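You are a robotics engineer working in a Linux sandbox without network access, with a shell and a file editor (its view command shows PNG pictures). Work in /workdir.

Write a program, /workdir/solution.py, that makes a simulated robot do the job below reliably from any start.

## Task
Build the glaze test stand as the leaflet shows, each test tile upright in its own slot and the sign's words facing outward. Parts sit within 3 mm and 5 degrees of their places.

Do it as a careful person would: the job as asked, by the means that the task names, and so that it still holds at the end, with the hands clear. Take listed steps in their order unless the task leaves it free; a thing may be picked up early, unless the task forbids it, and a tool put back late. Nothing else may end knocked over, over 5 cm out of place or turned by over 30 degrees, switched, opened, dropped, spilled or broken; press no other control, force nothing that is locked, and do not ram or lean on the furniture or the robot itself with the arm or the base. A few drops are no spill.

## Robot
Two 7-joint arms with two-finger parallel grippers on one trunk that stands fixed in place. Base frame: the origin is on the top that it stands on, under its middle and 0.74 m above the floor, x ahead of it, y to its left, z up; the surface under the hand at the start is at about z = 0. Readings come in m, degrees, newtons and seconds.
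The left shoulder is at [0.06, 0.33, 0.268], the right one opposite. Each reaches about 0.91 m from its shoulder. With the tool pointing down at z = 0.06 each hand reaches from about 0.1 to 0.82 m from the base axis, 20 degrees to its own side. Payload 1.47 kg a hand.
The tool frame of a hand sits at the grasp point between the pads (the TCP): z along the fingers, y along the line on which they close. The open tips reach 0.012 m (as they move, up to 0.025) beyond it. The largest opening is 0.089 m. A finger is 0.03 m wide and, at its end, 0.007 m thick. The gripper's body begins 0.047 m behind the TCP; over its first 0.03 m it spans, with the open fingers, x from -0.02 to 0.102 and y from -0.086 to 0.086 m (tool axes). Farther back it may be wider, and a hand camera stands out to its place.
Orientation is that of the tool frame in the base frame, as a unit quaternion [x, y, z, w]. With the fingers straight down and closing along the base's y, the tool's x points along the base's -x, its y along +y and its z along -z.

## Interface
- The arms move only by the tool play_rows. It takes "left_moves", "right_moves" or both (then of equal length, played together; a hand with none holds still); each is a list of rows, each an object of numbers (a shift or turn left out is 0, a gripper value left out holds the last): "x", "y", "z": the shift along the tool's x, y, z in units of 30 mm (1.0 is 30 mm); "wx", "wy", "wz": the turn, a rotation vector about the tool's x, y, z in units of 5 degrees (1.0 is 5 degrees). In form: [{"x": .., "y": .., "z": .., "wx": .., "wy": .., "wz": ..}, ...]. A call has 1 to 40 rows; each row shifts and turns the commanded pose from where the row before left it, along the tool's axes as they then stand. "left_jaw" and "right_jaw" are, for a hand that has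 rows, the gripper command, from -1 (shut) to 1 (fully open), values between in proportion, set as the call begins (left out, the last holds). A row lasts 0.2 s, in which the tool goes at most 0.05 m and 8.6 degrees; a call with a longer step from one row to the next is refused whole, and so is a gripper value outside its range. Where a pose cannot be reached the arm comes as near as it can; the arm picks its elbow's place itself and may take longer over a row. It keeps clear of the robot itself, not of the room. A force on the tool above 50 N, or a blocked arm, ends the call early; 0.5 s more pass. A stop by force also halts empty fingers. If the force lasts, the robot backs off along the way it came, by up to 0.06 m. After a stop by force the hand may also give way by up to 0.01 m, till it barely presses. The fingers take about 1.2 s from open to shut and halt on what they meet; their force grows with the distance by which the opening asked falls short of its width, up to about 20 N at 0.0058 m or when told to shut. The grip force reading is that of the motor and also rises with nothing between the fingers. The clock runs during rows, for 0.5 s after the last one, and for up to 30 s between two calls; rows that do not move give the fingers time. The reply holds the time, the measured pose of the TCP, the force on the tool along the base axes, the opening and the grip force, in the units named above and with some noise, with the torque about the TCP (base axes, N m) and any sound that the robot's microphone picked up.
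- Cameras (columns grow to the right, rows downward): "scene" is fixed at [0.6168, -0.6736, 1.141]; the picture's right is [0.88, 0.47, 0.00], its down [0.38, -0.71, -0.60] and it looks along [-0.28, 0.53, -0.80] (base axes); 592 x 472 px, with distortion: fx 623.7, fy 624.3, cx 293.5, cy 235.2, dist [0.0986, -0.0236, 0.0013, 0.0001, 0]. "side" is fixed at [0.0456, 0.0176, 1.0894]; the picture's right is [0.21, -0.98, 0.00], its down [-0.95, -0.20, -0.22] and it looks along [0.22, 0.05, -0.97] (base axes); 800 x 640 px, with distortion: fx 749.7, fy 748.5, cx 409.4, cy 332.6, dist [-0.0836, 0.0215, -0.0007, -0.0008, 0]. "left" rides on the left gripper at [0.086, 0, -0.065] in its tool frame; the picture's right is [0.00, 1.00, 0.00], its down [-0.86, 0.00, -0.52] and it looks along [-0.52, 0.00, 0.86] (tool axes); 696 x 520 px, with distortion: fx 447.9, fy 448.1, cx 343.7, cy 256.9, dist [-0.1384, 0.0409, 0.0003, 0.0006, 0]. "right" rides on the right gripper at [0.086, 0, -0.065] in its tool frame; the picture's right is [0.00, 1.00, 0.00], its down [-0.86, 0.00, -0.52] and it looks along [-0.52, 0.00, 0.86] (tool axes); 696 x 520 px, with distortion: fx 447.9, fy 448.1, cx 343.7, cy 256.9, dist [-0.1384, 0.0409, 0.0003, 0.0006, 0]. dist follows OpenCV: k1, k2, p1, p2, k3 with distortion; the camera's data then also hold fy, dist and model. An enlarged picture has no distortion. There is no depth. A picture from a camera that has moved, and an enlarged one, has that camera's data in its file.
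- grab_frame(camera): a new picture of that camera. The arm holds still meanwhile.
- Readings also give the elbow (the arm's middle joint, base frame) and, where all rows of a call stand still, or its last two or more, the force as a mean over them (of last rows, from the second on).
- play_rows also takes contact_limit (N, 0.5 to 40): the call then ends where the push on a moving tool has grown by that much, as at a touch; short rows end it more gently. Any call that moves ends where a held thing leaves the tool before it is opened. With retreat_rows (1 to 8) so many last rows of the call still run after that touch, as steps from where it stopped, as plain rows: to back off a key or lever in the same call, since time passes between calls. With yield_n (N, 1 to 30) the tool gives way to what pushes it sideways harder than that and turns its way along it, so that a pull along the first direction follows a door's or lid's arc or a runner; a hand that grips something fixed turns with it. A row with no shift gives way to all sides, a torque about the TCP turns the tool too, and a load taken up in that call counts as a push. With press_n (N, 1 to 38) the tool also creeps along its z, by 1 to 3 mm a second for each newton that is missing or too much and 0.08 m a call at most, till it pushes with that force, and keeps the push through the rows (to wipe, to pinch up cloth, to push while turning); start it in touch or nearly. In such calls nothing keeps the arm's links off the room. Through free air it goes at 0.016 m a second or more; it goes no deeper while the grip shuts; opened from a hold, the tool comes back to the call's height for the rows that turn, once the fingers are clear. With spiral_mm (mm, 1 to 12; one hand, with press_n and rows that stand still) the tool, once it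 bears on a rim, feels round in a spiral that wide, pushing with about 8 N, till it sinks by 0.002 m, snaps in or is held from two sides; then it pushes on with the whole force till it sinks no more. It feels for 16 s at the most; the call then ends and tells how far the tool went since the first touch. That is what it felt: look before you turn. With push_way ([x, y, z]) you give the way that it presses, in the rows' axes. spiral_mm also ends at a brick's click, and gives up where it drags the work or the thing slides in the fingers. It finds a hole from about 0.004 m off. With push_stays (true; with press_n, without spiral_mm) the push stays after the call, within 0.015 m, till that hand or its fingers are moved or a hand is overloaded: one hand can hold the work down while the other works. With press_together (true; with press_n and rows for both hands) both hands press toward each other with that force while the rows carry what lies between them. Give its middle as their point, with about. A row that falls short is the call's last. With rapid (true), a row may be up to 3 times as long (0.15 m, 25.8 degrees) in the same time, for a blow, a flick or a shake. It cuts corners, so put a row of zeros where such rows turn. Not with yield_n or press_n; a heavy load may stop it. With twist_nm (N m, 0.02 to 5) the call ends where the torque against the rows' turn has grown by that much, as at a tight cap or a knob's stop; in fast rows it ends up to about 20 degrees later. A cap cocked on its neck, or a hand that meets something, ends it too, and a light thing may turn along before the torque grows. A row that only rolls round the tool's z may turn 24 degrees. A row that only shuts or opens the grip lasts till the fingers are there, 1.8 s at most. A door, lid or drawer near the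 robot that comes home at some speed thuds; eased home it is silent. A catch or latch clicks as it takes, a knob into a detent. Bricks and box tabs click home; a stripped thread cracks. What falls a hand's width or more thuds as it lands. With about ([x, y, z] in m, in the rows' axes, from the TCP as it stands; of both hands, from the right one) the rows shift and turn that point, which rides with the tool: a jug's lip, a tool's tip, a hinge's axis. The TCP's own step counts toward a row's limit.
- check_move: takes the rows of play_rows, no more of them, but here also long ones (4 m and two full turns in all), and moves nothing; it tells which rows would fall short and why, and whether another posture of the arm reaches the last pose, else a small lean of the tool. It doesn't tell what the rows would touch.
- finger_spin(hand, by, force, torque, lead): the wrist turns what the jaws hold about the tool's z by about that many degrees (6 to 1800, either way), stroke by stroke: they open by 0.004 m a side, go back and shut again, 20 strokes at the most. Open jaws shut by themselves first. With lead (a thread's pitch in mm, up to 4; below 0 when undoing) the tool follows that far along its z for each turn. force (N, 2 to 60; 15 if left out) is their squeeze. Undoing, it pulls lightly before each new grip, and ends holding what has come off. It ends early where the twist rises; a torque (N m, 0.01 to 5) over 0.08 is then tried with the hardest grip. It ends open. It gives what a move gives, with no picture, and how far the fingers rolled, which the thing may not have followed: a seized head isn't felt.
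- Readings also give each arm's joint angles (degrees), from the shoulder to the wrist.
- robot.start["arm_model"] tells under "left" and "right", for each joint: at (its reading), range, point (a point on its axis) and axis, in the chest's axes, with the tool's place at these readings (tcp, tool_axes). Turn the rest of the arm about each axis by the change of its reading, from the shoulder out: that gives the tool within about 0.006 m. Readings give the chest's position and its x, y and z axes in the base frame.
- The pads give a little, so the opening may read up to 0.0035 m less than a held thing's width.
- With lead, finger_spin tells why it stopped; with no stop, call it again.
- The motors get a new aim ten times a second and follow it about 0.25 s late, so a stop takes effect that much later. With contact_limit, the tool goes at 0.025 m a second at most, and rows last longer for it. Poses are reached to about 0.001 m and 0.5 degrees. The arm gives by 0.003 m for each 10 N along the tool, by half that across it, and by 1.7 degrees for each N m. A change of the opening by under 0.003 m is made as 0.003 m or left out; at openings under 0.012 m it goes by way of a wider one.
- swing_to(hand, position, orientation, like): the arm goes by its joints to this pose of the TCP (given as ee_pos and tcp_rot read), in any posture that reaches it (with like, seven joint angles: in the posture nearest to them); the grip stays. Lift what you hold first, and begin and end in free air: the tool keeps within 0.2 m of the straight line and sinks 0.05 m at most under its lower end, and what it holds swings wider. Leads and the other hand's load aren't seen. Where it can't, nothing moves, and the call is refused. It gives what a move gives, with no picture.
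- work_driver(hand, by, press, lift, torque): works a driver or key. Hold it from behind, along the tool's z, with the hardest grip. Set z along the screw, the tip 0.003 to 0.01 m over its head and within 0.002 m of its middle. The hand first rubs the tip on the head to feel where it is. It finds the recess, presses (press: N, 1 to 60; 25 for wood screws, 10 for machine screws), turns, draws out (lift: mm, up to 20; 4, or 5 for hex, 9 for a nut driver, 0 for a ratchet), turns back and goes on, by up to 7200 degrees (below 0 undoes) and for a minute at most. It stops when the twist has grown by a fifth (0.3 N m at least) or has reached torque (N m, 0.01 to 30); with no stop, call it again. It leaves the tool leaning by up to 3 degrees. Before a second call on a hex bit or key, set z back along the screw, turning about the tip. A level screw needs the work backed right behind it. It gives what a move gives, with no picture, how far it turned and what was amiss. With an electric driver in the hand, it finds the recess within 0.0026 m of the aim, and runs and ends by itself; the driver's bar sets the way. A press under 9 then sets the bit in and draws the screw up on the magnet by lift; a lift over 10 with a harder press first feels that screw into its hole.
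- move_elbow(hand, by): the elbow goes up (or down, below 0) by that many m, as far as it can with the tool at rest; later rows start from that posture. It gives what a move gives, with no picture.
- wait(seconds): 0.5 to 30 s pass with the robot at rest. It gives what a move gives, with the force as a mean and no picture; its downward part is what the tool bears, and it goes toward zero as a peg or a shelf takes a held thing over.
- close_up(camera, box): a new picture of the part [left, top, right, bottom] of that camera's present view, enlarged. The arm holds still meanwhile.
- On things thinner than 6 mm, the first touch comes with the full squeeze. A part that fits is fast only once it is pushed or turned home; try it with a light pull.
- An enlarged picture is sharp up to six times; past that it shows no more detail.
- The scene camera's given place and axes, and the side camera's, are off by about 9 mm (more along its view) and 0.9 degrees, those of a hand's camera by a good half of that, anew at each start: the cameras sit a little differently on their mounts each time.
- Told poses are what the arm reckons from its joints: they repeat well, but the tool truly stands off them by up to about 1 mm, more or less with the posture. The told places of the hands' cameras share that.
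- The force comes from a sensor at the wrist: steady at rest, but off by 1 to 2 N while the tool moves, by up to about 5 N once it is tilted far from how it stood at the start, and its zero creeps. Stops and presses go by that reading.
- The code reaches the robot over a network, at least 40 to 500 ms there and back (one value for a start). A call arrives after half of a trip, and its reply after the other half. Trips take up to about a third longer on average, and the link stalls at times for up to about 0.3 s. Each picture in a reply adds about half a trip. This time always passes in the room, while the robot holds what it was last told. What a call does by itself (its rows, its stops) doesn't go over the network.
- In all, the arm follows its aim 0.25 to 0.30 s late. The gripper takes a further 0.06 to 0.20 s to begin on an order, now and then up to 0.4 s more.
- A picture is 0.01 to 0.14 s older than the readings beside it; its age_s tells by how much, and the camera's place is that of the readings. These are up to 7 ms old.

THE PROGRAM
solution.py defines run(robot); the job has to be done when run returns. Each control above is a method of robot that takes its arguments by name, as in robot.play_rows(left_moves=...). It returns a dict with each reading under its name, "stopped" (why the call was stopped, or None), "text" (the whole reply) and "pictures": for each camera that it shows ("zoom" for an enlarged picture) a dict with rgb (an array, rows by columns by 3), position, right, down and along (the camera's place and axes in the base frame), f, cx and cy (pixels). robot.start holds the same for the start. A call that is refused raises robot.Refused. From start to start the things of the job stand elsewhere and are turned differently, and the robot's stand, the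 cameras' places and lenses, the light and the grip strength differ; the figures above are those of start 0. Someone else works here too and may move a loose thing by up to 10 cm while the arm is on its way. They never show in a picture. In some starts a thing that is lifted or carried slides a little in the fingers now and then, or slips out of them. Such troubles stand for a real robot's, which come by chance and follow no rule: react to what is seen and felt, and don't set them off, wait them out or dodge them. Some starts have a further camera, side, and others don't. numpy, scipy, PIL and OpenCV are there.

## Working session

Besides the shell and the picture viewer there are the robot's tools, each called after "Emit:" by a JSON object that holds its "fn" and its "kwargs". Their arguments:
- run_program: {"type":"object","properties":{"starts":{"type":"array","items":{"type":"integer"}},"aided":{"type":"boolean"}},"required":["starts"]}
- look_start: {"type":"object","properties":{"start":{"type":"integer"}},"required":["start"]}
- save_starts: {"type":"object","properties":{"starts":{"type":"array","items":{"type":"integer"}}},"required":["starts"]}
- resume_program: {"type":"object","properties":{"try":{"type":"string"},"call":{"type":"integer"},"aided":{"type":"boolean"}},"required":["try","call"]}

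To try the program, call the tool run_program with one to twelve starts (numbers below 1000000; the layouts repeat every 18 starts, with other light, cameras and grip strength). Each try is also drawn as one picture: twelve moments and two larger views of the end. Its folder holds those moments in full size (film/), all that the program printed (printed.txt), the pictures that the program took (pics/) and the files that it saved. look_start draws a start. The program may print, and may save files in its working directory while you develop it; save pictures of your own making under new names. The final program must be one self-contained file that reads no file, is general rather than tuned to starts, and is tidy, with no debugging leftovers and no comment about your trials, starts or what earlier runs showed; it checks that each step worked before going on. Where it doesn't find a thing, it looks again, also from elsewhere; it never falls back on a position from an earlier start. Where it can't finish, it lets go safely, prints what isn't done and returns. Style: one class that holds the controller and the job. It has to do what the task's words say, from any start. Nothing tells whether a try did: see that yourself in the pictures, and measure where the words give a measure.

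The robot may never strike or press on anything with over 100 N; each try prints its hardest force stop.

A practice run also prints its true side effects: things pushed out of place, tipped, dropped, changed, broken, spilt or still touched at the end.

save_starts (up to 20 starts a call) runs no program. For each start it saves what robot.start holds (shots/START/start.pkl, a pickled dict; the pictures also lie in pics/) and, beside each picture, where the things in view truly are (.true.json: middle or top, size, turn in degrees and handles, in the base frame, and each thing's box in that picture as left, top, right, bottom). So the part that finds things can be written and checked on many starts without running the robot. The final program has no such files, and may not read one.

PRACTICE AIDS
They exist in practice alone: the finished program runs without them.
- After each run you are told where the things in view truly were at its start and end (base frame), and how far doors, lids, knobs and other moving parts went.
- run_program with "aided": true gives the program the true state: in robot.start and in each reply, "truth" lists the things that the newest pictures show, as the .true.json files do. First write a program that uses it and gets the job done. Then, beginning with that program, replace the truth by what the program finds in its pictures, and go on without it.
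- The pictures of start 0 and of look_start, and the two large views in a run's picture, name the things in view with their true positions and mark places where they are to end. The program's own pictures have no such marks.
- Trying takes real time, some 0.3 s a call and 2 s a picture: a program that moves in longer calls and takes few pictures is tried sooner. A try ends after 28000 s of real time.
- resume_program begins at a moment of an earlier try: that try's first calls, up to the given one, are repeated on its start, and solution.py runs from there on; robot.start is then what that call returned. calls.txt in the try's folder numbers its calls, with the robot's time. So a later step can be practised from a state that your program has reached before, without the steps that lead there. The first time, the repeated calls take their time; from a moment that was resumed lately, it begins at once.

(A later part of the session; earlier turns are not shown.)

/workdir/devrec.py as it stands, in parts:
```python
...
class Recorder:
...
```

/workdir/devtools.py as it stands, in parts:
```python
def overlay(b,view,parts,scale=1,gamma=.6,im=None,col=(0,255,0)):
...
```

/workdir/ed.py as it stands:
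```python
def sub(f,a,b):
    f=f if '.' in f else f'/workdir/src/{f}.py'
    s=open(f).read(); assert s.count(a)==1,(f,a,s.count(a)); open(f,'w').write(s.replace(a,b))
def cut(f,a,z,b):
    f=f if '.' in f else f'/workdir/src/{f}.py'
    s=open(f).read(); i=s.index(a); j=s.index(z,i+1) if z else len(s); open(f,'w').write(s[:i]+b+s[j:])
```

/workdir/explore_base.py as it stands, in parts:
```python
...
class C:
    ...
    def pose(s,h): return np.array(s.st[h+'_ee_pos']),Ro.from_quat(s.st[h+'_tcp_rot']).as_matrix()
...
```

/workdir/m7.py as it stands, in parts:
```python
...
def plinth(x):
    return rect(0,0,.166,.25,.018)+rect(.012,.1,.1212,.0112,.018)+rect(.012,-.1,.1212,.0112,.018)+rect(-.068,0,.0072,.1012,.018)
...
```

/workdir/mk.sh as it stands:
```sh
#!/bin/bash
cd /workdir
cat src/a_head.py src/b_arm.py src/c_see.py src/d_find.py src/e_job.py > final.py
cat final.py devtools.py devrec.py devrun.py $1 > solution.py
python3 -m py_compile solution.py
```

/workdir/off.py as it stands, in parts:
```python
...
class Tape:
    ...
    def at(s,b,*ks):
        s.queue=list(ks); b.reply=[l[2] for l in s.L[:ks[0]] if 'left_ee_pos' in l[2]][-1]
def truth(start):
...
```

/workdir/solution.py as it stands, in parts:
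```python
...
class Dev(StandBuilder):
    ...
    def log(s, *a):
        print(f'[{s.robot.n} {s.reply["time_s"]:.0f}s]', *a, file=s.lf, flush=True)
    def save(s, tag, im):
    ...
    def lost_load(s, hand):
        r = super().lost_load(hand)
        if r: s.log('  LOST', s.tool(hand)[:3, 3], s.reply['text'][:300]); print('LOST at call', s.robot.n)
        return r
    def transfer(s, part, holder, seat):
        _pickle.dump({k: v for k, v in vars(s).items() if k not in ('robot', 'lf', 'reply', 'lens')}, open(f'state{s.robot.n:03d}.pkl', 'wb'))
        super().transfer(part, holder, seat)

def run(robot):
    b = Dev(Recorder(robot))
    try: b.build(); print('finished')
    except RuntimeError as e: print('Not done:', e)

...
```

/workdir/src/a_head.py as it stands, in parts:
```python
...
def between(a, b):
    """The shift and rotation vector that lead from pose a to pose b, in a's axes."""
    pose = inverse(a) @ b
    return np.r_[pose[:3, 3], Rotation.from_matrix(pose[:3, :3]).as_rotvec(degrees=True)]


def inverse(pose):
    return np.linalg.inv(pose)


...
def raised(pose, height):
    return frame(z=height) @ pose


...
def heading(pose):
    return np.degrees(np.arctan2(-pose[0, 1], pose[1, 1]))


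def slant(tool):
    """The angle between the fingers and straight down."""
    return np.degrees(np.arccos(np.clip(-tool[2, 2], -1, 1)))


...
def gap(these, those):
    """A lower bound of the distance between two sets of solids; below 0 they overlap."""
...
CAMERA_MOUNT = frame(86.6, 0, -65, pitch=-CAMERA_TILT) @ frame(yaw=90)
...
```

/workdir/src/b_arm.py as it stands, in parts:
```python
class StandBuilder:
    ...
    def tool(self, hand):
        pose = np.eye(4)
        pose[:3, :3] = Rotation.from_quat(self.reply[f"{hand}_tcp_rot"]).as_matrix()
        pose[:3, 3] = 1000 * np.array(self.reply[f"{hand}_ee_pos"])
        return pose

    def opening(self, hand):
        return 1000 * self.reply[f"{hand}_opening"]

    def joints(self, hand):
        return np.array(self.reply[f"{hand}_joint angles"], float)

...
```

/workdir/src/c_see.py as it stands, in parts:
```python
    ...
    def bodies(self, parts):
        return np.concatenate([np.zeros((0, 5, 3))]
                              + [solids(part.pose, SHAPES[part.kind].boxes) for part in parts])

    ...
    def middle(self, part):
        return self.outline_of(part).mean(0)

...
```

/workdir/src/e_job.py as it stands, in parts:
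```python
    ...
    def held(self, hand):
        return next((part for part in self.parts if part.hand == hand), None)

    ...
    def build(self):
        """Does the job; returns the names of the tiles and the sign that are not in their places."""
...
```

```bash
sub('c_see','self.fit_fingers(hand, views,','self.fit_fingers(views,')
sub('c_see','(4, 4, 0, 0, 0, 1)) < 0.6','(4, 4, 0, 0, 0, 1)).share < 0.5')
sub('c_see','view.tool) > 0.6','view.tool).share > 0.5')
sub('c_see','''    def colour(self''','''    def middle(self, part):
        return self.outline_of(part).mean(0)

    def colour(self''')
E
python3 e1.py; cat > src/d_find.py <<'E'
    # Finding things

    def add(self, kind, name, on=None, seat=None):
        pose = np.eye(4) if on is None else on.pose @ seat
        part = Record(kind=kind, name=name, pose=pose, on=on, known=False, fallen=False, read=True, hand=None)
        self.parts.append(part)
        return part

    def with_load(self, part):
        """A part and all that stands on it."""
        return [part] + [top for p in self.parts if p.on is part for top in self.with_load(p)]

    def root(self, part):
        return part if part.on is None else self.root(part.on)

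    def relocate(self, parts, pose):
        change = pose @ inverse(parts[0].pose)
        for part in parts:
            part.pose = change @ part.pose

    def likely_places(self, view, kind, count):
        """Where on the table the edges of a flat part's top match the picture best."""
        top, cell, half = SHAPES[kind].top, 2.0, 230
        eye, along = view.pose[:3, 3], view.pose[:3, 2]
        middle = eye + along * (top[0, 2] - eye[2]) / along[2]
        extent = (np.abs(top[:, :2]).max(0) / cell).astype(int) + 2
        kernels = np.zeros((2, *(2 * extent[::-1] + 1)), np.float32)
        for edge in top:
            a, b = (tuple(int(v) for v in np.round(end / cell + extent)) for end in (edge[:2], edge[3:5]))
            cv2.line(kernels[int(a[1] == b[1])], a, b, 1.0)
        kernels /= kernels.sum((1, 2), keepdims=True) + kernels.sum() / 2
        cells = np.array([[cell, 0, -cell * half], [0, cell, -cell * half], [0, 0, 0], [0, 0, 1]])
        found = []
        for yaw in range(0, 180, 3):
            plane = frame(*middle, yaw)
            flat = warped(view.image, lens_matrix(view) @ (inverse(view.pose) @ plane)[:3] @ cells, 2 * half)
            match = sum(cv2.filter2D(marks, -1, kernel) for marks, kernel in zip(edge_maps(flat, 2), kernels))
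            for _ in range(3):
                _, score, _, (i, j) = cv2.minMaxLoc(match)
                found.append((score, plane @ frame((i - half) * cell, (j - half) * cell, -middle[2])))
                cv2.circle(match, (i, j), 6, 0.0, -1)
        places = []
        for _, pose in sorted(found, key=lambda item: -item[0]):
            offsets = [between(pose, other) for other in places]
            if all(np.linalg.norm(o[:2]) > 10 or abs((o[5] + 90) % 180 - 90) > 7 for o in offsets):
                places.append(pose)
                if len(places) == count:
                    break
        return places

    def find(self, view, part, places):
        """Tries a part and its load at these places on the table and keeps the best match."""
        group, before = self.with_load(part), part.pose
        for member in group:
            member.known = False
        others = self.bodies([p for p in self.parts if p.known and p.hand is None])
        best = 0.0, before
        for place, turn in itertools.product(places, (0,) if part.kind == "rail" else (0, 180)):
            self.relocate(group, place @ frame(yaw=turn))
            if gap(self.bodies([part]), others) < -5:
                continue
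            share = self.fit([view], group, (3, 3, 0, 0, 0, 2)).share
            share *= self.in_sight(view, apply(part.pose, SHAPES[part.kind].top[:, :3]), [part]).mean() ** 0.5
            if part.kind == "setter" and (inverse(before) @ part.pose)[0, 0] < 0:
                continue
            if share > best[0]:
                best = share, part.pose
        found = best[0] > 0.5
        self.relocate(group, best[1] if found else before)
        for member in group:
            member.known = found
        return found

    def find_leaflet(self, views):
        """The leaflet is an obstacle: a sheet that is brighter than all around its outline."""
        model = SHAPES["leaflet"]
        inward = 7 * np.cross(unit(np.array([-265.0, 0, 135])), model.ways)
        inward *= np.sign(((model.points.mean(0) - model.points) * inward).sum(1))[:, None]
        pairs = np.stack([model.points + inward, model.points - inward])[:, ::2]
        guesses = self.random.uniform((380, -450, -35), (700, 450, 35), (20000, 3))
        for spread in (1.0, 0.5, 0.25, 0.0):
            turn = np.exp(1j * np.radians(guesses[:, 2, None, None]))
            flat = (pairs[..., 0] + 1j * pairs[..., 1]) * turn + (guesses[:, :2] @ (1, 1j))[:, None, None]
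            points = np.stack([flat.real, flat.imag, np.broadcast_to(pairs[..., 2], flat.shape)], -1)
            scores = 0
            for view in views:
                light, pixels = view.image.min(2), project(view, points)
                inside = ((pixels > 0) & (pixels < light.shape[::-1])).all((1, 3))
                values = sample(light, pixels) / np.median(light)
                scores += (inside * np.clip(values[:, 0] - np.maximum(values[:, 1], 1), -0.3, 0.3)).sum(1)
            best = guesses[np.argsort(-scores)[:60]]
            guesses = best.repeat(60, 0) + spread * self.random.normal(0, (8, 15, 2), (3600, 3))
        self.leaflet.pose = frame(*best[0, :2], 0, best[0, 2])
        self.leaflet.known = scores.max() > 3

    def survey(self, wanted):
        """Looks over the table from one place after another until all these are found."""
        for hand, x, y in LOOKOUTS:
            missing = [part for part in wanted if not part.known]
            if not missing:
                break
            goal = self.viewpoint(hand, (x, y, 0), 520, 180, 15)
            if self.posture(hand, goal) is not None and self.travel(hand, goal, WIDEST):
                view = self.look(hand)
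                places = {kind: self.likely_places(view, kind, 12 if kind == "rail" else 6)
                          for kind in {part.kind for part in missing}}
                for part in missing:
                    self.find(view, part, places[part.kind])
        return all(part.known for part in wanted)

    def views_of(self, point, yaws, distance, tilt, outline=None):
        """Slanted pictures of a point, from each of these sides that is in reach."""
        for yaw in yaws:
            for hand in HANDS if point[1] > 0 else HANDS[::-1]:
                goal = self.viewpoint(hand, point, distance, yaw, tilt)
                if (self.posture(hand, goal) is not None and self.clearance(goal, WIDEST) > 20
                        and self.travel(hand, goal, WIDEST)):
                    yield self.look(hand, outline)
                    break

    def views_of_holder(self, holder, point, turns):
        for turn in turns:
            outline = self.outline_of(*self.with_load(holder))
            for view in self.views_of(apply(holder.pose, point), [heading(holder.pose) + turn], 330, -5, outline):
                if self.track(view, holder, 4):
                    yield view
                else:
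                    self.survey([holder])

    def read_glazes(self):
        """Names the tiles by how their colours stand to each other."""
        tiles = [part for part in self.parts if part.kind == "tile"]
        faces = [(x, y, z) for x in (-4, 4) for y in range(-12, 13, 4) for z in range(36, 53, 4)]
        seen = [[] for _ in tiles]
        for view in self.views_of_holder(self.setter, (0, 0, 15), (0, 180, 40, -40, 140, -140) * 2):
            for tile, colours in zip(tiles, seen):
                colours += self.colour(view, tile, faces)
            if all(seen):
                colours = np.array([np.mean(colours, 0) for colours in seen])
                misses = contrasts(colours)[:, None] - contrasts(np.log(list(GLAZES.values())))
                costs = ((misses - 0.5 * misses.mean(2, keepdims=True)) ** 2).sum(2)
                for tile, k in zip(tiles, linear_sum_assignment(costs)[1]):
                    tile.name = f"{list(GLAZES)[k]} tile"
                return True
        return False

    def read_sign(self, sign):
        """Turns the frame of the sign in the block so that its pale label lies on the front."""
        face = [(x, y, z) for x in (-3, 3) for y in range(-42, 43, 3) for z in range(14, 34, 2)]
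        board = [(x, y, 15) for x in (-80, -58) for y in range(-45, 46, 5)]
        for view in self.views_of_holder(self.block, (-50, 0, 15), (180, 0, 150, -150, 30, -30)):
            colours = self.colour(view, sign, face) + self.colour(view, self.block, board)
            if len(colours) == 2:
                pale = colours[0][2] - colours[1][2] > -0.3
                if pale != (apply(inverse(sign.pose), view.pose[:3, 3])[0] < 0):
                    sign.pose = sign.pose @ frame(yaw=180)
                return True
        return False

    # Finding what has fallen

    def edge_bins(self, view, parts, most=None):
        """Visible edge points, and which of eight directions lies across each."""
        points, along = self.visible_edges(view, parts, most)
        return points, np.round(np.arctan2(along[:, 0], -along[:, 1]) * 8 / np.pi).astype(int) % 8

    def fresh_edges(self, view):
        """Half-size edge maps of a picture, in which the known things count little."""
        maps = np.array(edge_maps(view.image, 8))
        points, bins = self.edge_bins(view, [part for part in self.parts if part.known])
        columns, rows = project(view, points).round().astype(int).T
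        explained, covered = np.zeros_like(maps), np.zeros_like(maps[0])
        for shift in (-1, 0, 1):
            explained[(bins + shift) % 8, rows, columns] = 0.8
        for solid in np.concatenate([view.hands, self.bodies([self.leaflet] * int(self.leaflet.known))]):
            points = solid[0] + corners([(-solid[4], solid[4])]) @ solid[1:4]
            if points[:, 2].max() < view.pose[2, 3] - 20:
                cv2.fillConvexPoly(covered, cv2.convexHull(project(view, points).astype(np.int32)), 1.0)
        kernel = np.ones((5, 5), np.uint8)
        maps = [cv2.dilate(marks * (1 - cv2.dilate(np.maximum(known, covered), kernel)), kernel[:3, :3])
                for marks, known in zip(maps, explained)]
        return np.array([cv2.GaussianBlur(marks, (0, 0), 1.0)[::2, ::2] for marks in maps]) - 0.3

    def tumbled(self, kind):
        """A chance pose in which a part may come to rest, with its middle over the origin."""
        outline = corners(SHAPES[kind].boxes)
        odds = np.tile(np.ptp(outline, axis=0), 2) ** -0.75
        face = self.random.choice(6, p=odds / odds.sum())
        tilt = self.random.uniform(-45, 45, 2) * (self.random.random(2) < 0.4)
        pose = frame(0, 0, 0, self.random.uniform(0, 360), *tilt)
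        pose[:3, :3] = pose[:3, :3] @ np.roll(np.diag((1, 1, 1) if face < 3 else (1, -1, -1)), face + 1, 1)
        outline = apply(pose, outline)
        return frame(*-outline.mean(0)[:2], self.random.choice((0, 16, 16, 45, 90)) - outline[:, 2].min()) @ pose

    def sightings(self, view, spot, part, count):
        """The poses round a spot in which the part's edges best match an overhead picture's."""
        reach, found = 80, []
        maps = np.pad(view.edges, ((0, 0), (reach, reach), (reach, reach)))
        for _ in range(2000):
            part.pose = frame(*spot[:2]) @ self.tumbled(part.kind)
            points, bins = self.edge_bins(bare(view), [part], 400)
            stride = len(points) // 48 + 1
            match = np.zeros((2 * reach, 2 * reach), np.float32)
            for k, (i, j) in zip(bins[::stride], (project(view, points[::stride]) / 2).round().astype(int)):
                match += maps[k, j:j + 2 * reach, i:i + 2 * reach]
            _, score, _, (i, j) = cv2.minMaxLoc(match)
            scale = 2 * (1 - self.middle(part)[2] / view.f)
            found.append((stride * score, frame((i - reach) * scale, (reach - j) * scale) @ part.pose))
        return [pose for _, pose in sorted(found, key=lambda item: -item[0])[:count]]

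    def likely_poses(self, views, spot, part, count):
        """Sightings from each picture, moved along the line of sight to suit the others."""
        views = [overhead(view, spot, 560) for view in views]
        for view in views:
            view.edges = self.fresh_edges(view)
        found = []
        for view in views:
            for pose in self.sightings(view, spot, part, 80):
                part.pose = pose
                ray = view.pose[:3, 3] - self.middle(part)
                shifts = (np.arange(0, 130, 2.5) - self.outline_of(part)[:, 2].min())[:, None] * ray / ray[2]
                scores = np.zeros(len(shifts))
                for other in views:
                    points, bins = self.edge_bins(bare(other), [part], 400)
                    cells = (project(other, points + shifts[:, None]) / 2).round().astype(int)
                    cells = cells.clip(0, other.edges.shape[1] - 1)
                    scores += other.edges[bins, cells[..., 1], cells[..., 0]].sum(1)
                found.append((scores.max(), frame(*shifts[scores.argmax()]) @ pose))
        poses = []
        for _, pose in sorted(found, key=lambda item: -item[0]):
            if all(np.abs(between(pose, other)).max() > 6 for other in poses):
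                poses.append(pose)
        return poses[:count]

    def settle(self, views, part):
        """Lays a part quite flat on what is under it, if it nearly lies so."""
        up = part.pose[2, :3]
        if np.abs(up).max() < np.cos(np.radians(4)):
            return
        turn = np.degrees(np.cross(part.pose[:3, :3] @ up.round(), Z))
        part.pose = about(frame(*self.middle(part)), step(np.r_[0, 0, 0, turn])) @ part.pose
        near = np.array([solid for solid in self.obstacles([part]) if gap(self.bodies([part]), solid[None]) < 4])
        if len(near):
            lift = min(near[:, 0, 2] + near[:, 4, 2] - self.outline_of(part)[:, 2].min(), key=abs)
            part.pose = raised(part.pose, lift if abs(lift) < 3 else 0)
        self.fit(views, [part], (1, 1, 0, 0, 0, 1))

    def flips(self, part):
        """The part's pose and those that fill the same box."""
        pivot = part.pose @ frame(z=SHAPES[part.kind].boxes[0, 1, 2] / 2)
        turns = {"side": [], "rail": [frame(pitch=a) for a in (90, 180, 270)]}.get(part.kind, [frame(roll=180)])
        return [about(pivot, turn) @ part.pose for turn in [np.eye(4)] + turns]

    def orient(self, views, part):
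        """Turns the frame of a tile or the sign: its bare foot is down, the label is in front."""
        depth, width, height = SHAPES[part.kind].boxes[0, 1] * (1, 0.8, 1)
        part.read = False
        for side in (-1, 1):
            bands = [[(side * depth, y, z * height + dz) for y in np.linspace(-width, width, 15) for dz in (-2, 0, 2)]
                     for z in (0.17, 0.5, 0.83)]
            seen = [sum((self.colour(view, part, band) for band in bands), []) for view in views]
            seen = [colours for colours in seen if len(colours) == 3]
            if not seen:
                continue
            steps = np.diff(np.mean(seen, 0), axis=0)
            low, high = np.linalg.norm(steps - 0.6 * steps.mean(1, keepdims=True), axis=1)
            part.read = part.kind == "tile" or max(low, high) > 0.25
            if part.read and high > low:
                part.pose = self.flips(part)[1]
            if part.read == (side > 0):
                part.pose = part.pose @ frame(yaw=180)
            return

    def search(self, part):
        """Looks for a loose part round the place where it was last seen, then farther off."""
        last, yaws = part.pose, (180, 90, 270, 0, 135, 225, 45, 315)
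        for shift in ((0, 0), (0, 200), (0, -200), (-160, 0), (140, 0)):
            spot = np.r_[last[:2, 3] + shift, 20]
            views = list(itertools.islice(self.views_of(spot, yaws, 430, 8), 3))
            if len(views) < 2:
                continue
            poses = self.likely_poses(views, spot, part, 14) + [raised(last, -fall) for fall in range(0, 61, 12)]
            if self.best_fit(views, part, poses, (3, 3, 3, 6, 6, 4)).share < 0.35:
                continue
            views = list(itertools.islice(self.views_of(self.middle(part), yaws, 270, 0), 3)) or views
            share = self.best_fit(views, part, self.flips(part), (2, 2, 2, 4, 4, 3)).share
            if share > 0.35 and gap(self.bodies([part]), self.obstacles([part])) < 5:
                self.settle(views, part)
                if part.kind in ("tile", "sign"):
                    self.orient(views, part)
                part.known = True
                return True
        part.pose = last
        return False

E
cat > src/e_job.py <<'E'
    # Moving among the parts

    def held(self, hand):
        return next((part for part in self.parts if part.hand == hand), None)

    def obstacles(self, ignore=()):
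        parts = [p for p in self.parts if p.known and p.hand is None and not any(p is q for q in ignore)]
        return np.concatenate([self.bodies(parts), self.table, self.fixtures])

    def clearance(self, tool, opening, load=None, obstacles=None):
        moving = solids(tool, gripper_boxes(opening))
        if load is not None:
            moving = np.concatenate([moving, solids(tool @ load.grip, SHAPES[load.kind].boxes)])
        return gap(moving, self.obstacles() if obstacles is None else obstacles)

    def travel(self, hand, goal, opening=None):
        """Goes up, across at the lowest clear height, and down to the goal.

        A long load gets more room, since it may tilt in the fingers.
        """
        if goal is not RESTS[hand]:
            self.park(OTHER[hand])
        start, load, extra = self.aim[hand], self.held(hand), 0
        if load is not None:
            opening, extra = None, 0.2 * np.abs(apply(load.grip, corners(SHAPES[load.kind].boxes))[:, 0]).max()
        width = max(self.opening(hand), opening or 0)
        tall = np.concatenate([self.fixtures, self.bodies([self.leaflet] * int(self.leaflet.known))])
        low = self.obstacles([self.leaflet])[:-len(self.fixtures)]
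        best = None
        for height in np.arange(min(start[2, 3], goal[2, 3], 435), 450, 15):
            a, b = (raised(pose, max(0, height - pose[2, 3])) for pose in (start, goal))
            room = min(min(self.clearance(raised(pose, -extra), width, load, low),
                           self.clearance(pose, width, load, tall) + 10) for pose in [a] + self.path(hand, a, b, 20))
            if best is None or room > best[0] + 1:
                best = room, a, b
            if room >= 18:
                break
        _, a, b = best
        if a[2, 3] > start[2, 3] + 1 and not self.move(hand, a):
            return False
        return self.move(hand, b, goal, opening=opening)

    def park(self, hand):
        """Takes an arm out of the other's way and puts its elbow upright again."""
        if np.abs(between(self.aim[hand], RESTS[hand])).max() > 8:
            self.travel(hand, RESTS[hand])
            if abs(self.joints(hand)[2]) > 25 and self.aim[hand][2, 3] > 350:
                self.swing(hand, RESTS[hand])

    # Planning

    def reaches(self, hand, tool):
        return slant(tool) < 42 and all(self.posture(hand, raised(tool, up)) is not None for up in (0, 110))

    def holds(self, part, failed):
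        """Ways to hold the part, best first, or the one in which it is held."""
        if part.hand is not None:
            return [Record(hand=part.hand, pose=inverse(part.grip), width=part.width, cost=0, room=3)]
        holds, nearer = [], "left" if part.pose[1, 3] > -30 else "right"
        for hand, grasp in itertools.product(HANDS, GRASPS[part.kind]):
            cost = grasp.cost + 0.01 * slant(part.pose @ grasp.pose) + 0.5 * (hand != nearer)
            cost += sum(0.4 + (hold.pose is grasp.pose) for hold in failed if hold.hand == hand)
            holds.append(altered(grasp, hand=hand, cost=cost, room=None))
        return sorted(holds, key=lambda hold: hold.cost)

    def room_to_pick(self, part, hold):
        """The free room round the hand as it takes this hold; also chooses how wide it opens."""
        if hold.room is None:
            tool, obstacles, hold.room = part.pose @ hold.pose, self.obstacles([part]), 0
            if self.reaches(hold.hand, tool) and self.clearance(tool, hold.width, None, obstacles) > -0.3:
                room = {slack: min(slack, *(self.clearance(backed(tool, up), hold.width + 2 * slack, None, obstacles)
                                            for up in (2, 25, 50, 80)))
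                        for slack in np.minimum((5, 3.5, 2.5), (WIDEST - hold.width) / 2)}
                hold.slack = max(room, key=room.get)
                hold.room = min(room[hold.slack], 3)
        return hold.room

    def to_seats(self, part, seats, hold):
        """Plans that put the part from this hold into one of the seats."""
        obstacles = self.obstacles([part])
        liked = {"side": 180, "tile": 0}.get(part.kind, 90 if hold.hand == "left" else -90)
        for holder, seat in seats:
            tool = holder.pose @ seat @ hold.pose
            if self.reaches(hold.hand, tool):
                room = min(self.clearance(raised(tool, up), hold.width + 5, None, obstacles) for up in (0, 25, 50))
                if room > (0.5 if part.hand is None else 0):
                    cost = 0.35 * (1 - np.cos(np.radians(heading(tool) - heading(holder.pose) - liked)))
                    yield Record(merit=min(room, hold.room) - cost, holder=holder, seat=seat,
                                 act=partial(self.place, part, holder, seat))

    def spare_seats(self, part, seats):
        """Empty slots in the block or the setter from which the part can be moved to a seat."""
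        shelf, slots = (self.setter, SETTER_SEATS) if part.kind == "tile" else (self.block, BLOCK_SEATS)
        taken = [other.pose for other in self.with_load(shelf)[1:]]
        for (kind, slot), turn in itertools.product(slots, (0, 180)):
            if kind != part.kind and (kind, part.kind) != ("side", "sign"):
                continue
            slot = slot @ frame(yaw=turn + 90 * (kind != part.kind))
            if all(np.linalg.norm(between(pose, shelf.pose @ slot)[:3]) > 15 for pose in taken):
                before, (part.pose, part.hand) = (part.pose, part.hand), (shelf.pose @ slot, None)
                onward = self.best_plan(part, self.holds(part, []), partial(self.to_seats, part, seats))
                part.pose, part.hand = before
                if onward is not None and onward.merit > -1:
                    yield shelf, slot

    def takers(self, part, seats):
        """Holds from above for either hand; those that cannot reach a seat cost more."""
        for hand, grasp in itertools.product(HANDS, GRASPS[part.kind]):
            if slant(grasp.pose) < 42:
                hold = altered(grasp, hand=hand, room=3)
                merit = max((plan.merit for plan in self.to_seats(part, seats, hold)), default=-2)
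                yield altered(hold, cost=hold.cost + 3 - merit)

    def to_other_hand(self, part, takers, hold):
        """The best plan that hands the part over from this hold, with the hands meeting in a V."""
        giving = np.concatenate([solids(hold.pose @ frame(z=-back), gripper_boxes(hold.width + 8)) for back in (0, 30)])
        for taker in takers:
            left, right = (hold.pose, taker.pose) if hold.hand == "left" else (taker.pose, hold.pose)
            if taker.hand == hold.hand or abs(left[:3, 2] @ right[:3, 2]) > 0.55 or min(
                    self.clearance(taker.pose @ frame(z=-back), taker.width + 10, None, giving)
                    for back in (0, 20, 40, 70)) < 4:
                continue
            across, up = unit(right[:3, 2] - left[:3, 2]), -unit(right[:3, 2] + left[:3, 2])
            fork = np.eye(4)
            fork[:3] = np.c_[np.cross(across, up), across, up, (left[:3, 3] + right[:3, 3]) / 2]
            for yaw in (0, 20, -20):
                pose = frame(*MEETING, yaw) @ inverse(fork)
                if all(self.posture(way.hand, pose @ way.pose @ frame(z=-back)) is not None
                       for way in (hold, taker) for back in (0, 160)):
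                    yield Record(merit=hold.room - taker.cost, act=partial(self.hand_over, part, taker, pose))
                    return

    def to_table(self, part, hold):
        yield Record(merit=hold.room, act=partial(self.lay_down, part))

    def best_plan(self, part, holds, plans_from):
        """Of all plans from these holds, the one with the most room and the least cost."""
        best = None
        for hold in holds:
            if best is not None and 3 - hold.cost <= best.merit:
                break
            for plan in plans_from(hold) if self.room_to_pick(part, hold) > 0.5 else ():
                if best is None or plan.merit - hold.cost > best.merit:
                    best = altered(plan, hold=hold, merit=plan.merit - hold.cost)
        return best

    def plan(self, part, seats, failed):
        """Straight to a seat, or else by way of a spare slot, the other hand or the table."""
        best = partial(self.best_plan, part, self.holds(part, failed))
        return (best(partial(self.to_seats, part, seats))
                or best(partial(self.to_seats, part, list(self.spare_seats(part, seats))))
                or best(partial(self.to_other_hand, part, sorted(self.takers(part, seats), key=lambda t: t.cost)))
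                or best(partial(self.to_table, part)))

    # Picking and placing

    def confirm(self, hand, part, spread):
        """Looks whether the part is still where it was, and refines its place."""
        root = self.root(part)
        view = self.look(hand, self.outline_of(root, part) if spread > 1 else self.outline_of(part), 25)
        if self.track(view, root, spread) and self.fit([view], [part], (1, 1, 0, 0, 0, 1)).share < 0.25:
            part.on, part.known, part.fallen = None, False, True
        return root.known and part.known

    def close_on(self, part, hold):
        """Shuts the fingers. True if they hold something of the right width."""
        self.set_jaw(hold.hand, 0)
        if abs(self.opening(hold.hand) + 0.5 - hold.width) > 2.5:
            self.set_jaw(hold.hand, hold.width + 8)
            return False
        miss = between(part.pose @ hold.pose, self.tool(hold.hand))
        part.hand, part.on, part.width = hold.hand, None, hold.width
        part.grip = inverse(hold.pose @ step(miss * (1, 0, 1, 0, 1, 0)))
        return True

    def let_go(self, part):
        hand, part.hand = part.hand, None
        part.pose = self.tool(hand) @ part.grip
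        self.set_jaw(hand, part.width + 7)
        self.move(hand, backed(self.aim[hand], 70), pace=10)

    def pick(self, part, hold):
        hand, tips = hold.hand, part.pose @ hold.pose @ frame(z=fingertip(hold.width))
        over = self.outline_of(part)[:, 2].max() - tips[2, 3] + 9
        if not (self.travel(hand, backed(part.pose @ hold.pose, 105), WIDEST)
                and self.confirm(hand, part, 3)
                and self.move(hand, backed(part.pose @ hold.pose, min(over, 75)), pace=10,
                              opening=hold.width + 2 * hold.slack)
                and self.confirm(hand, part, 1)):
            return False
        goal = part.pose @ hold.pose
        self.move(hand, backed(goal, min(over, 75) - 4), goal, pace=4, contact_limit=4)
        if np.linalg.norm(between(goal, self.tool(hand))[:3]) > 2.5 or not self.close_on(part, hold):
            self.move(hand, backed(self.aim[hand], 80), pace=15)
            return False
        if not self.move(hand, raised(self.aim[hand], 25), pace=5, contact_limit=12) and part.hand is not None:
            self.let_go(part)
            return False
        return True

    def measure_grip(self, view, part, wide):
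        """Finds how the part sits in the fingers, where it may have slid or tilted."""
        pads = view.tool @ frame(z=fingertip(part.width) - 9)
        poses = [about(pads, frame(pitch=pitch)) @ part.pose for pitch in (range(-40, 41, 10) if wide else [0])]
        spread = (2.5, 0.3, 3, 0.2, 4, 0.3) if wide else (0.7, 0.3, 0.7, 0.2, 1, 0.2)
        found = self.best_fit([view], part, poses, spread, pads).share > 0.4
        if found:
            part.grip = inverse(view.tool) @ part.pose
        part.pose = view.tool @ part.grip
        return found

    def measure(self, part, holder, seat, wide):
        """Looks at the held part and at its seat in one picture."""
        near = {"side": box(0, 0, 140, 80, 0, 86), "rail": box(0, 0, 120, 230, -30, 18),
                "tile": box(0, 0, 40, 100, 0, 30), "sign": box(0, 0, 50, 120, 0, 36)}[part.kind]
        part.pose = self.tool(part.hand) @ part.grip
        view = self.look(part.hand, np.r_[apply(holder.pose @ seat, corners([near])), self.outline_of(part)], 20)
        if not (self.measure_grip(view, part, False) and not wide or self.measure_grip(view, part, True)):
            part.doubts += 1
            return False
        if wide and not self.track(view, self.root(holder), 3):
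            return False
        spread = 1.0 if wide else 0.4
        self.fit([view], self.with_load(holder) if part.kind == "rail" else [holder],
                 (spread, spread, 0, 0, 0, spread / 3))
        return True

    def place(self, part, holder, seat):
        """Lines the held part up over its seat, pushes it home and lets go once it is seen to be in."""
        hand = part.hand
        depth = 15 if part.kind == "rail" else SHAPES[holder.kind].boxes[0, 1, 2] - seat[2, 3]
        foot = corners(SHAPES[part.kind].boxes)
        foot = foot[foot[:, 2] == 0]

        def above(height):
            return raised(holder.pose @ seat, height) @ inverse(part.grip)

        def offsets():
            return apply(inverse(holder.pose @ seat) @ part.pose, foot) - foot

        hover = min((above(depth + 40) @ frame(y=y) for y in (-12, 12)), key=lambda pose: np.hypot(*pose[:2, 3]))
        if not (self.travel(hand, hover) and self.measure(part, holder, seat, True)
                and any(self.to_seats(part, [(holder, seat)], self.holds(part, [])[0]))
                and self.move(hand, above(depth + 34), above(depth + 3), pace=5, contact_limit=4)):
            return
        for attempt in range(6):
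            if not self.measure(part, holder, seat, False):
                return
            if np.abs(offsets()[:, :2]).max() < (0.9 if part.kind == "rail" else 0.6) + 0.15 * attempt:
                break
            if not self.move(hand, above(depth + 9), above(depth + 3), pace=3, contact_limit=4):
                return
        start = frame(*NUDGES[part.jams % len(NUDGES)] * unit(self.aim[hand][:2, 0])) @ self.aim[hand]
        self.move(hand, start, raised(start, -offsets()[:, 2].min() - 1.5), pace=1.0, contact_limit=8)
        if part.hand is None:
            return
        part.pose = self.tool(hand) @ part.grip
        view = self.look(hand, self.outline_of(part), 30)
        if offsets()[:, 2].min() < 4 and self.measure_grip(view, part, True) and offsets()[:, 2].max() < depth - 4:
            self.let_go(part)
            self.check_seated(hand, part, holder, seat)
        else:
            part.jams += 1
            self.move(hand, raised(self.aim[hand], depth + 15), pace=4)

    def check_seated(self, hand, part, holder, seat):
        """Looks at the part from one side; if it is not in its seat, it counts as loose."""
        part.on, part.pose = holder, holder.pose @ seat
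        goals = [raised(self.aim[hand], 25) @ frame(y=y) for y in (-60, 60)]
        for goal in sorted(goals, key=lambda pose: np.hypot(*pose[:2, 3])):
            if self.posture(hand, goal) is None or not self.travel(hand, goal, WIDEST):
                continue
            view = self.look(hand, np.r_[self.outline_of(part), apply(part.pose, corners([box(0, 0, 70, 110, 0, 20)]))])
            part.on = None
            self.fit([view], self.with_load(self.root(holder)), (2, 2, 0, 0, 0, 0.5))
            part.pose = holder.pose @ seat
            share = self.fit([view], [part], (1, 1, 3, 3, 3, 1)).share
            miss = self.middle(part) - self.middle(altered(part, pose=holder.pose @ seat))
            turn = between(holder.pose @ seat, part.pose)[3:]
            part.pose = holder.pose @ seat
            if share > 0.4 and np.linalg.norm(miss) < 2.5 and np.linalg.norm(turn) < 3.5:
                part.on, part.fallen = holder, False
                return
        part.on, part.known, part.fallen = None, False, True

    def hand_over(self, part, taker, pose):
        giver, hand = part.hand, taker.hand
        if not self.travel(giver, pose @ inverse(part.grip)):
            return
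        part.pose = self.tool(giver) @ part.grip
        self.measure_grip(self.look(giver, self.outline_of(part), 30), part, True)

        def approach(back, opening, spread):
            if not self.move(hand, part.pose @ taker.pose @ frame(z=-back), opening=opening, pace=20):
                return False
            view = self.look(hand, self.outline_of(part), 40)
            return self.fit([view], [part], [spread] * 6).share > 0.35

        self.set_jaw(hand, WIDEST)
        if (self.move(hand, part.pose @ taker.pose @ frame(z=-160))
                and approach(100, WIDEST, 3) and approach(62, taker.width + 10, 1.2)):
            goal, width = part.pose @ taker.pose, part.width
            if self.move(hand, goal @ frame(z=-56), goal, pace=4, contact_limit=4) and self.close_on(part, taker):
                self.set_jaw(giver, width + 8)
                hand = giver
        self.move(hand, self.aim[hand] @ frame(z=-150), pace=12)
        self.park(hand)

    def show(self, part):
        """Turns the front of the held part to the other hand's camera and reads which way up it is."""
        hand, other = part.hand, OTHER[part.hand]
        side = 1 if hand == "left" else -1
        goals = [frame(*MEETING, roll=-side * tilt) @ frame(yaw=yaw) @ DOWN
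                 for tilt in (0, 55) for yaw in range(0, 360, 15)]
        goal = max((goal for goal in goals if self.posture(hand, goal) is not None),
                   key=lambda goal: side * (goal @ part.grip)[1, 0])
        if not self.travel(hand, goal):
            return
        part.pose = self.tool(hand) @ part.grip
        goal = self.viewpoint(other, self.middle(part), 260, 90 * side, -59)
        if self.posture(other, goal) is not None and self.move(other, goal, opening=WIDEST):
            view, before = self.look(other, self.outline_of(part), 60), part.pose
            if self.fit([view], [part], (4, 4, 4, 5, 5, 5)).share > 0.3:
                fitted = part.pose
                self.orient([view], part)
                part.grip = inverse(self.tool(hand)) @ before @ inverse(fitted) @ part.pose
        self.park(other)

    def lay_down(self, part):
        """Sets the held part down on a free spot of the table, on the face that is lowest."""
        hand = part.hand
        up = -part.grip[2, :3]
        axis = np.eye(3)[np.abs(up).argmax()] * np.sign(up[np.abs(up).argmax()])
        turn = np.cross(DOWN[:3, :3] @ part.grip[:3, :3] @ axis, Z)
        tool = step(np.r_[0, 0, 0, unit(turn) * np.degrees(np.arcsin(np.linalg.norm(turn)))]) @ DOWN
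        tool = raised(tool, -apply(tool @ part.grip, corners(SHAPES[part.kind].boxes))[:, 2].min())
        spots = sorted(itertools.product(range(180, 461, 35), range(-480, 481, 40)),
                       key=lambda spot: np.hypot(*(spot - self.plinth.pose[:2, 3])))
        obstacles = np.delete(self.obstacles(), -1 - len(self.fixtures), 0)
        for room, spot, yaw in itertools.product((28, 10), spots, (180, 90, 270, 135, 225)):
            goal = frame(*spot, 0, yaw) @ tool
            if self.clearance(goal, WIDEST, part, obstacles) > room and self.posture(hand, goal) is not None:
                if self.travel(hand, raised(goal, 60)):
                    self.move(hand, raised(goal, 8), pace=5, contact_limit=4) and self.move(
                        hand, raised(goal, -4), pace=1, contact_limit=4)
                    break
        if part.hand is not None:
            self.let_go(part)
            part.known, part.fallen, part.doubts = False, True, 0

    # The job

    def prepare(self):
        """Calibrates the cameras and finds and names all the parts."""
        for hand in HANDS:
            self.move(hand, raised(self.aim[hand], 400 - self.aim[hand][2, 3]), opening=WIDEST)
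        for hand in HANDS:
            self.swing(hand, RESTS[hand])
        views = []
        for hand, y in (("right", -230), ("left", 230)):
            for x, tilt in ((540, 45), (480, 40), (600, 50)):
                goal = self.viewpoint(hand, (x, y, 0), 520, 180, tilt)
                view = self.swing(hand, goal) and self.move(hand, goal) and self.calibrate(hand)
                if view:
                    views.append(altered(view, pose=view.tool @ self.mount[hand]))
                    break
            else:
                raise RuntimeError(f"the {hand} camera could not be calibrated")
            self.swing(hand, RESTS[hand])
        self.leaflet = self.add("leaflet", "leaflet")
        self.find_leaflet(views)
        self.plinth = self.add("plinth", "plinth")
        self.block = self.add("block", "parts block")
        self.setter = self.add("setter", "tile setter")
        for holder, seats in ((self.block, BLOCK_SEATS), (self.setter, SETTER_SEATS)):
            for kind, seat in seats:
                self.add(kind, kind, holder, seat)
        rails = [self.add("rail", "rail") for _ in RAIL_SEATS]
        if not self.survey([self.plinth, self.block, self.setter, *rails]):
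            raise RuntimeError("not all parts were found")
        self.level_camera("left")
        self.level_camera("right")
        if not self.read_glazes():
            raise RuntimeError("the tiles' colours could not be read")
        sign = next(part for part in self.parts if part.kind == "sign")
        sign.read = self.read_sign(sign)

    def transfer(self, part, holder, seat):
        """Brings a part into its seat, from whatever state it is in. True once it sits there."""
        seats = [(holder, seat @ frame(yaw=turn)) for turn in ((0, 180) if part.kind in ("rail", "tile") else (0,))]
        failed, part.jams, part.doubts = [], 0, 0
        for _ in range(24):
            if part.on is holder:
                return True
            lost = next((root for root in (self.root(holder), self.root(part)) if not root.known), None)
            if lost is not None:
                if not (self.search(lost) if lost.fallen else self.survey([lost])):
                    break
            elif part.hand is not None and not part.read:
                self.show(part)
            elif part.doubts > 1:
                self.lay_down(part)
            else:
                plan = self.plan(part, seats, failed)
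                if plan is None:
                    break
                if part.hand is not None:
                    plan.act()
                elif not self.pick(part, plan.hold) and self.root(part).known:
                    failed.append(plan.hold)
        if part.hand is not None:
            self.lay_down(part)
        return part.on is holder

    def build(self):
        """Does the job; returns the names of the tiles and the sign that are not in their places."""
        self.prepare()
        sides, rails = ([part for part in self.parts if part.kind == kind] for kind in ("side", "rail"))
        named = {part.name: part for part in self.parts}
        for part, seat in zip(sides + rails, SIDE_SEATS + RAIL_SEATS):
            if not self.transfer(part, self.plinth, seat):
                raise RuntimeError(f"a {part.name} is not in its place, nor is what comes after it")
        steps = []
        for rail, row in list(zip(rails, ROWS))[::-1]:
            turn = frame(yaw=0 if (inverse(self.plinth.pose) @ rail.pose)[0, 0] > 0 else 180)
            steps += [(named[f"{glaze} tile"], rail, turn @ seat) for glaze, seat in zip(row, TILE_SEATS)]
        steps.append((named["sign"], self.plinth, SIGN_SEAT))
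        missing = [part.name for part, holder, seat in steps if not self.transfer(part, holder, seat)]
        for hand in HANDS:
            self.park(hand)
        if missing:
            raise RuntimeError("not in place: " + ", ".join(missing))


def run(robot):
    try:
        StandBuilder(robot).build()
    except RuntimeError as trouble:
        print("Not done:", trouble)
E
python3 - <<'E'
import sys; sys.path.insert(0,'/workdir')
from ed import *
sub('a_head','import itertools\n','import itertools\nfrom functools import partial\n')
sub('a_head','MEETING =','NUDGES = 0, 0, 1.2, -1.2, 2.2, -2.2\nMEETING =')
E
python3 -c "
from off import *
t=time.time(); exec(source()); print(time.time()-t,{k:len(v) for k,v in GRASPS.items()})"
```

```text
0.896775484085083 {'side': 150, 'rail': 224, 'tile': 420, 'sign': 280}
```

```bash
cd /workdir; python3 - <<'E'
from ed import *
sub('d_find','''            if gap(self.bodies([part]), others) < -5:
                continue
''','''            swapped = part.kind == "setter" and (inverse(before) @ part.pose)[0, 0] < 0
            if swapped or gap(self.bodies([part]), others) < -5:
                continue
''')
sub('d_find','''            if part.kind == "setter" and (inverse(before) @ part.pose)[0, 0] < 0:
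                continue
''','')
E
cat > devrun.py <<'E'
DROPS = {}
class Dev(StandBuilder):
    quiet = 0; armed = None
    def __init__(s, robot):
        s.lf = open('log.txt', 'w')
        super().__init__(robot)
        s.dice = np.random.default_rng(int(abs(robot.start['left_ee_pos'][0] * 1e4 + robot.start['pictures']['left']['rgb'].sum())) + DROPS.get('seed', 0))
    def log(s, *a):
        print(f'[{s.robot.n} {s.reply["time_s"]:.0f}s]', *a, file=s.lf, flush=True)
    def draw(s, views, parts):
        for v in views:
            v.over = overlay(s, v, parts, im=getattr(v, 'over', None), col=[(0, 255, 0), (255, 0, 255), (255, 255, 0)][getattr(v, 'nfit', 0) % 3]); v.nfit = getattr(v, 'nfit', 0) + 1
            cv2.imwrite(f'o{v.call:03d}_fit.jpg', v.over)
    def look(s, *a, **k):
        v = super().look(*a, **k); v.call = s.robot.n; return v
    def fit(s, views, parts, spread, base=None):
        before = parts[0].pose
        r = super().fit(views, parts, spread, base)
        if not s.quiet and parts[0].kind != 'fingers':
            s.log('   fit', parts[0].kind, len(parts), '%.2f %.0f' % (r.share, r.score), between(before, parts[0].pose)); s.draw(views, parts)
        return r
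    def best_fit(s, views, part, poses, spread, base=None):
        before = part.pose
        s.quiet += 1; r = super().best_fit(views, part, poses, spread, base); s.quiet -= 1
        s.log('   best', part.kind, len(poses), '%.2f %.0f' % (r.share, r.score), between(before, part.pose)); s.draw(views, [part])
        return r
    def find(s, view, part, places):
        s.quiet += 1; r = super().find(view, part, places); s.quiet -= 1
        s.log('find', part.name, r, part.pose[:3, 3], '%.1f' % heading(part.pose)); return r
    def level_camera(s, hand):
        m = s.mount[hand]; super().level_camera(hand)
        s.log('mount', hand, between(CAMERA_MOUNT, m), between(CAMERA_MOUNT, s.mount[hand]), s.plinth.pose[:3, 3])
    def play(s, hand, poses, opening=None, **o):
        part = s.held(hand)
        if part is not None and s.armed is not None and len(poses) > 1:
            if s.armed < len(poses):
                k, s.armed = s.armed, None
                if k and not super().play(hand, poses[:k], opening, **o): return False
                s.log('  INJECT', part.name, (s.tool(hand) @ part.grip)[:3, 3])
                part.hand = None; part.pose = s.tool(hand) @ part.grip
                super().play(hand, poses[k:k + 2] + [poses[k:k + 2][-1]], part.width + 9)
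                super().play(hand, [raised(s.aim[hand], 10), raised(s.aim[hand], 20), raised(s.aim[hand], 40)], part.width + 9)
                part.known, part.fallen = False, True
                return False
            s.armed -= len(poses)
        r = super().play(hand, poses, opening, **o)
        if not r: s.log('  STOP', hand, (s.reply['stopped'] or '')[:14], between(poses[-1], s.tool(hand)), s.reply[hand + '_force'], o.get('contact_limit'), '' if s.reply['stopped'] else s.joints(hand))
        return r
    def set_jaw(s, hand, opening):
        super().set_jaw(hand, opening); s.log('  jaw', opening, '%.1f' % s.opening(hand), s.reply[hand + '_force'], s.joints(hand))
    def plan(s, part, seats, failed):
        t = _time.process_time(); p = super().plan(part, seats, failed)
        s.log('PLAN' if part.hand is None else 'HELD', part.name, p and (p.act.func.__name__, getattr(getattr(p, 'holder', None), 'kind', ''), p.hold.hand, p.hold.width, p.hold.pose[:3, 3], round(slant(part.pose @ p.hold.pose)), round(float(p.hold.room), 1), round(float(p.merit), 2)), '%.1fs' % (_time.process_time() - t))
        return p
    def measure(s, part, holder, seat, wide):
        r = super().measure(part, holder, seat, wide)
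        s.log('  measure', r, between(holder.pose @ seat, part.pose)); return r
    def place(s, part, holder, seat):
        j = part.jams; super().place(part, holder, seat)
        s.log('RESULT', part.name, 'seated' if part.on is holder else 'jam' if part.jams > j else 'held' if part.hand else 'loose')
    def hand_over(s, part, taker, pose):
        super().hand_over(part, taker, pose); s.armed = None; s.log('HANDED', part.name, part.hand == taker.hand, taker.width, taker.pose[:3, 3])
    def show(s, part):
        super().show(part); s.log('SHOWN', part.name, part.read)
    def lay_down(s, part):
        super().lay_down(part); s.log('LAID', part.name, part.pose[:3, 3])
    def search(s, part):
        s.dump(f'search{s.robot.n:03d}.pkl'); t = _time.process_time()
        r = super().search(part); s.log('SEARCH', part.name, r, s.middle(part), 'up', part.pose[2, :3], 'read', part.read, '%.0fs' % (_time.process_time() - t)); return r
    def lost_load(s, hand):
        r = super().lost_load(hand)
        if r: s.log('  LOST', s.tool(hand)[:3, 3], s.reply['text'][:200].replace('\n', ' ')); print('LOST at call', s.robot.n)
        return r
    def dump(s, name):
        _pickle.dump({k: v for k, v in vars(s).items() if k not in ('robot', 'lf', 'reply', 'lens')}, open(name, 'wb'))
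    def transfer(s, part, holder, seat):
        s.dump(f'state{s.robot.n:03d}.pkl')
        s.armed = int(s.dice.integers(*DROPS.get('rows', (5, 30)))) if s.dice.random() < DROPS.get(part.kind, 0) else None
        r = super().transfer(part, holder, seat); s.log('DONE' if r else 'GAVEUP', part.name); return r

def run(robot):
    b = Dev(Recorder(robot))
    try: b.build(); print('finished')
    except RuntimeError as e: print('Not done:', e)
E
cat > summ.sh <<'E'
#!/bin/bash
for d in /workdir/runs/$1_start*; do echo -n "== $(basename $d) "; awk '{ if ($3=="PLAN") {p=1; printf " %s", substr($4,1,3)} else if ($3=="RESULT") {if ($NF!="seated") printf "(%s%s)", $NF, $1; else printf "."} else if ($3=="LOST"||$3=="INJECT"||$3=="LAID"||$3=="GAVEUP") printf "<%s%s>", $3, $1; else if ($3=="SEARCH"||$3=="HANDED"||$3=="SHOWN") printf "<%s%s>", substr($3,1,4), ($0 ~ /True.*(up|$)/ && ($5=="True"||$6=="True")) ? "" : "-NO" $1; else if ($3=="find") {if (p) printf "<find %s>", $4} else if ($3=="STOP" && $5!="stopped") printf "<short%s>", $1 }' $d/log.txt; echo " | $(tail -1 $d/printed.txt)"; done
E
cat t_plan.py; ./mk.sh
```

```text
from off import *
exec(source())
PY={0:20,2:70,3:-130,4:20,5:20,6:120,7:-30,8:20,9:-30}
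def world(s,rng=None):
    class R: start=pickle.load(open(f'shots/{s}/start.pkl','rb'))
    b=StandBuilder(R); T=truth(s); N={}
    for t in T: N.setdefault(t['name'],[]).append(t)
    def P(t,z=0): return frame(t['centre'][0]*1000,t['centre'][1]*1000,z,t['yaw']+90)
    b.leaflet=b.add('leaflet','leaflet'); b.leaflet.pose=P(N['leaflet'][0])@frame(-96.5) if 'leaflet' in N else frame(500,0)
    b.plinth=b.add('plinth','plinth'); b.block=b.add('block','block'); b.setter=b.add('setter','setter')
    b.setter.pose=P(N['red test tile'][0]) if s<2 else None
    tiles=[t for t in T if 'tile' in t['name'] and 'setter' not in t['name']]
    c=np.mean([t['centre'] for t in tiles],0)*1000; b.setter.pose=frame(c[0],c[1],0,tiles[0]['yaw']+90)
    b.block.pose=P(N['title sign'][0])@frame(71)
    b.plinth.pose=P(N['slate plinth'][0]) if 'slate plinth' in N else frame(320,PY.get(s,(b.block.pose[1,3]-100+b.setter.pose[1,3]+110)/2))
    for h,seats in((b.block,BLOCK_SEATS),(b.setter,SETTER_SEATS)):
        for k,seat in seats: b.add(k,k,h,seat)
    for t in tiles:
        p=min((p for p in b.parts if p.kind=='tile'),key=lambda p:np.linalg.norm(p.pose[:3,3]-1000*np.array(t['centre']))); p.name=t['name'].replace(' test','')
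    for t in N['slotted rail']: b.add('rail','rail').pose=P(t)
    for p in b.parts: p.known=True
    return b
def sequence(b):
    sides,rails=([p for p in b.parts if p.kind==k] for k in('side','rail')); named={p.name:p for p in b.parts}
    for p,s in zip(sides+rails,SIDE_SEATS+RAIL_SEATS): yield p,b.plinth,s
    for rail,row in list(zip(rails,ROWS))[::-1]:
        turn=0 if (inverse(b.plinth.pose)@rail.pose)[0,0]>0 else 180
        for g,s in zip(row,TILE_SEATS): yield named[g+' tile'],rail,frame(yaw=turn)@s
    yield named['sign'],b.plinth,SIGN_SEAT
if __name__=='__main__':
    for s in map(int,sys.argv[1:]):
        b=world(s); o=[]; t0=time.time()
        for p,h,seat in sequence(b):
            pl=b.plan(p,h,seat,[])
            if pl is None:
                pl=b.plan_detour(p,h,seat,[])
                if pl: o.append('via(%s%.0f/%.1f)'%(pl.hand[0],180-lean(pl.grasp),pl.merit)); p.on,p.pose=pl.holder,pl.holder.pose@pl.seat; pl=b.plan(p,h,seat,[])
            if pl is None: o.append(p.name[:4]+':NONE')
            else:
                seat=pl.seat; pitch=180-lean(pl.grasp)
                if pl.room<3 or pl.merit<2.5: o.append('%s:%s%.0f/%.1f/%.1f/w%d'%(p.name[:4],pl.hand[0],pitch,pl.room,pl.merit,pl.width))
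            p.on,p.pose=h,h.pose@seat
        print(s,'%.0fs'%(time.time()-t0),*o,flush=True)
```

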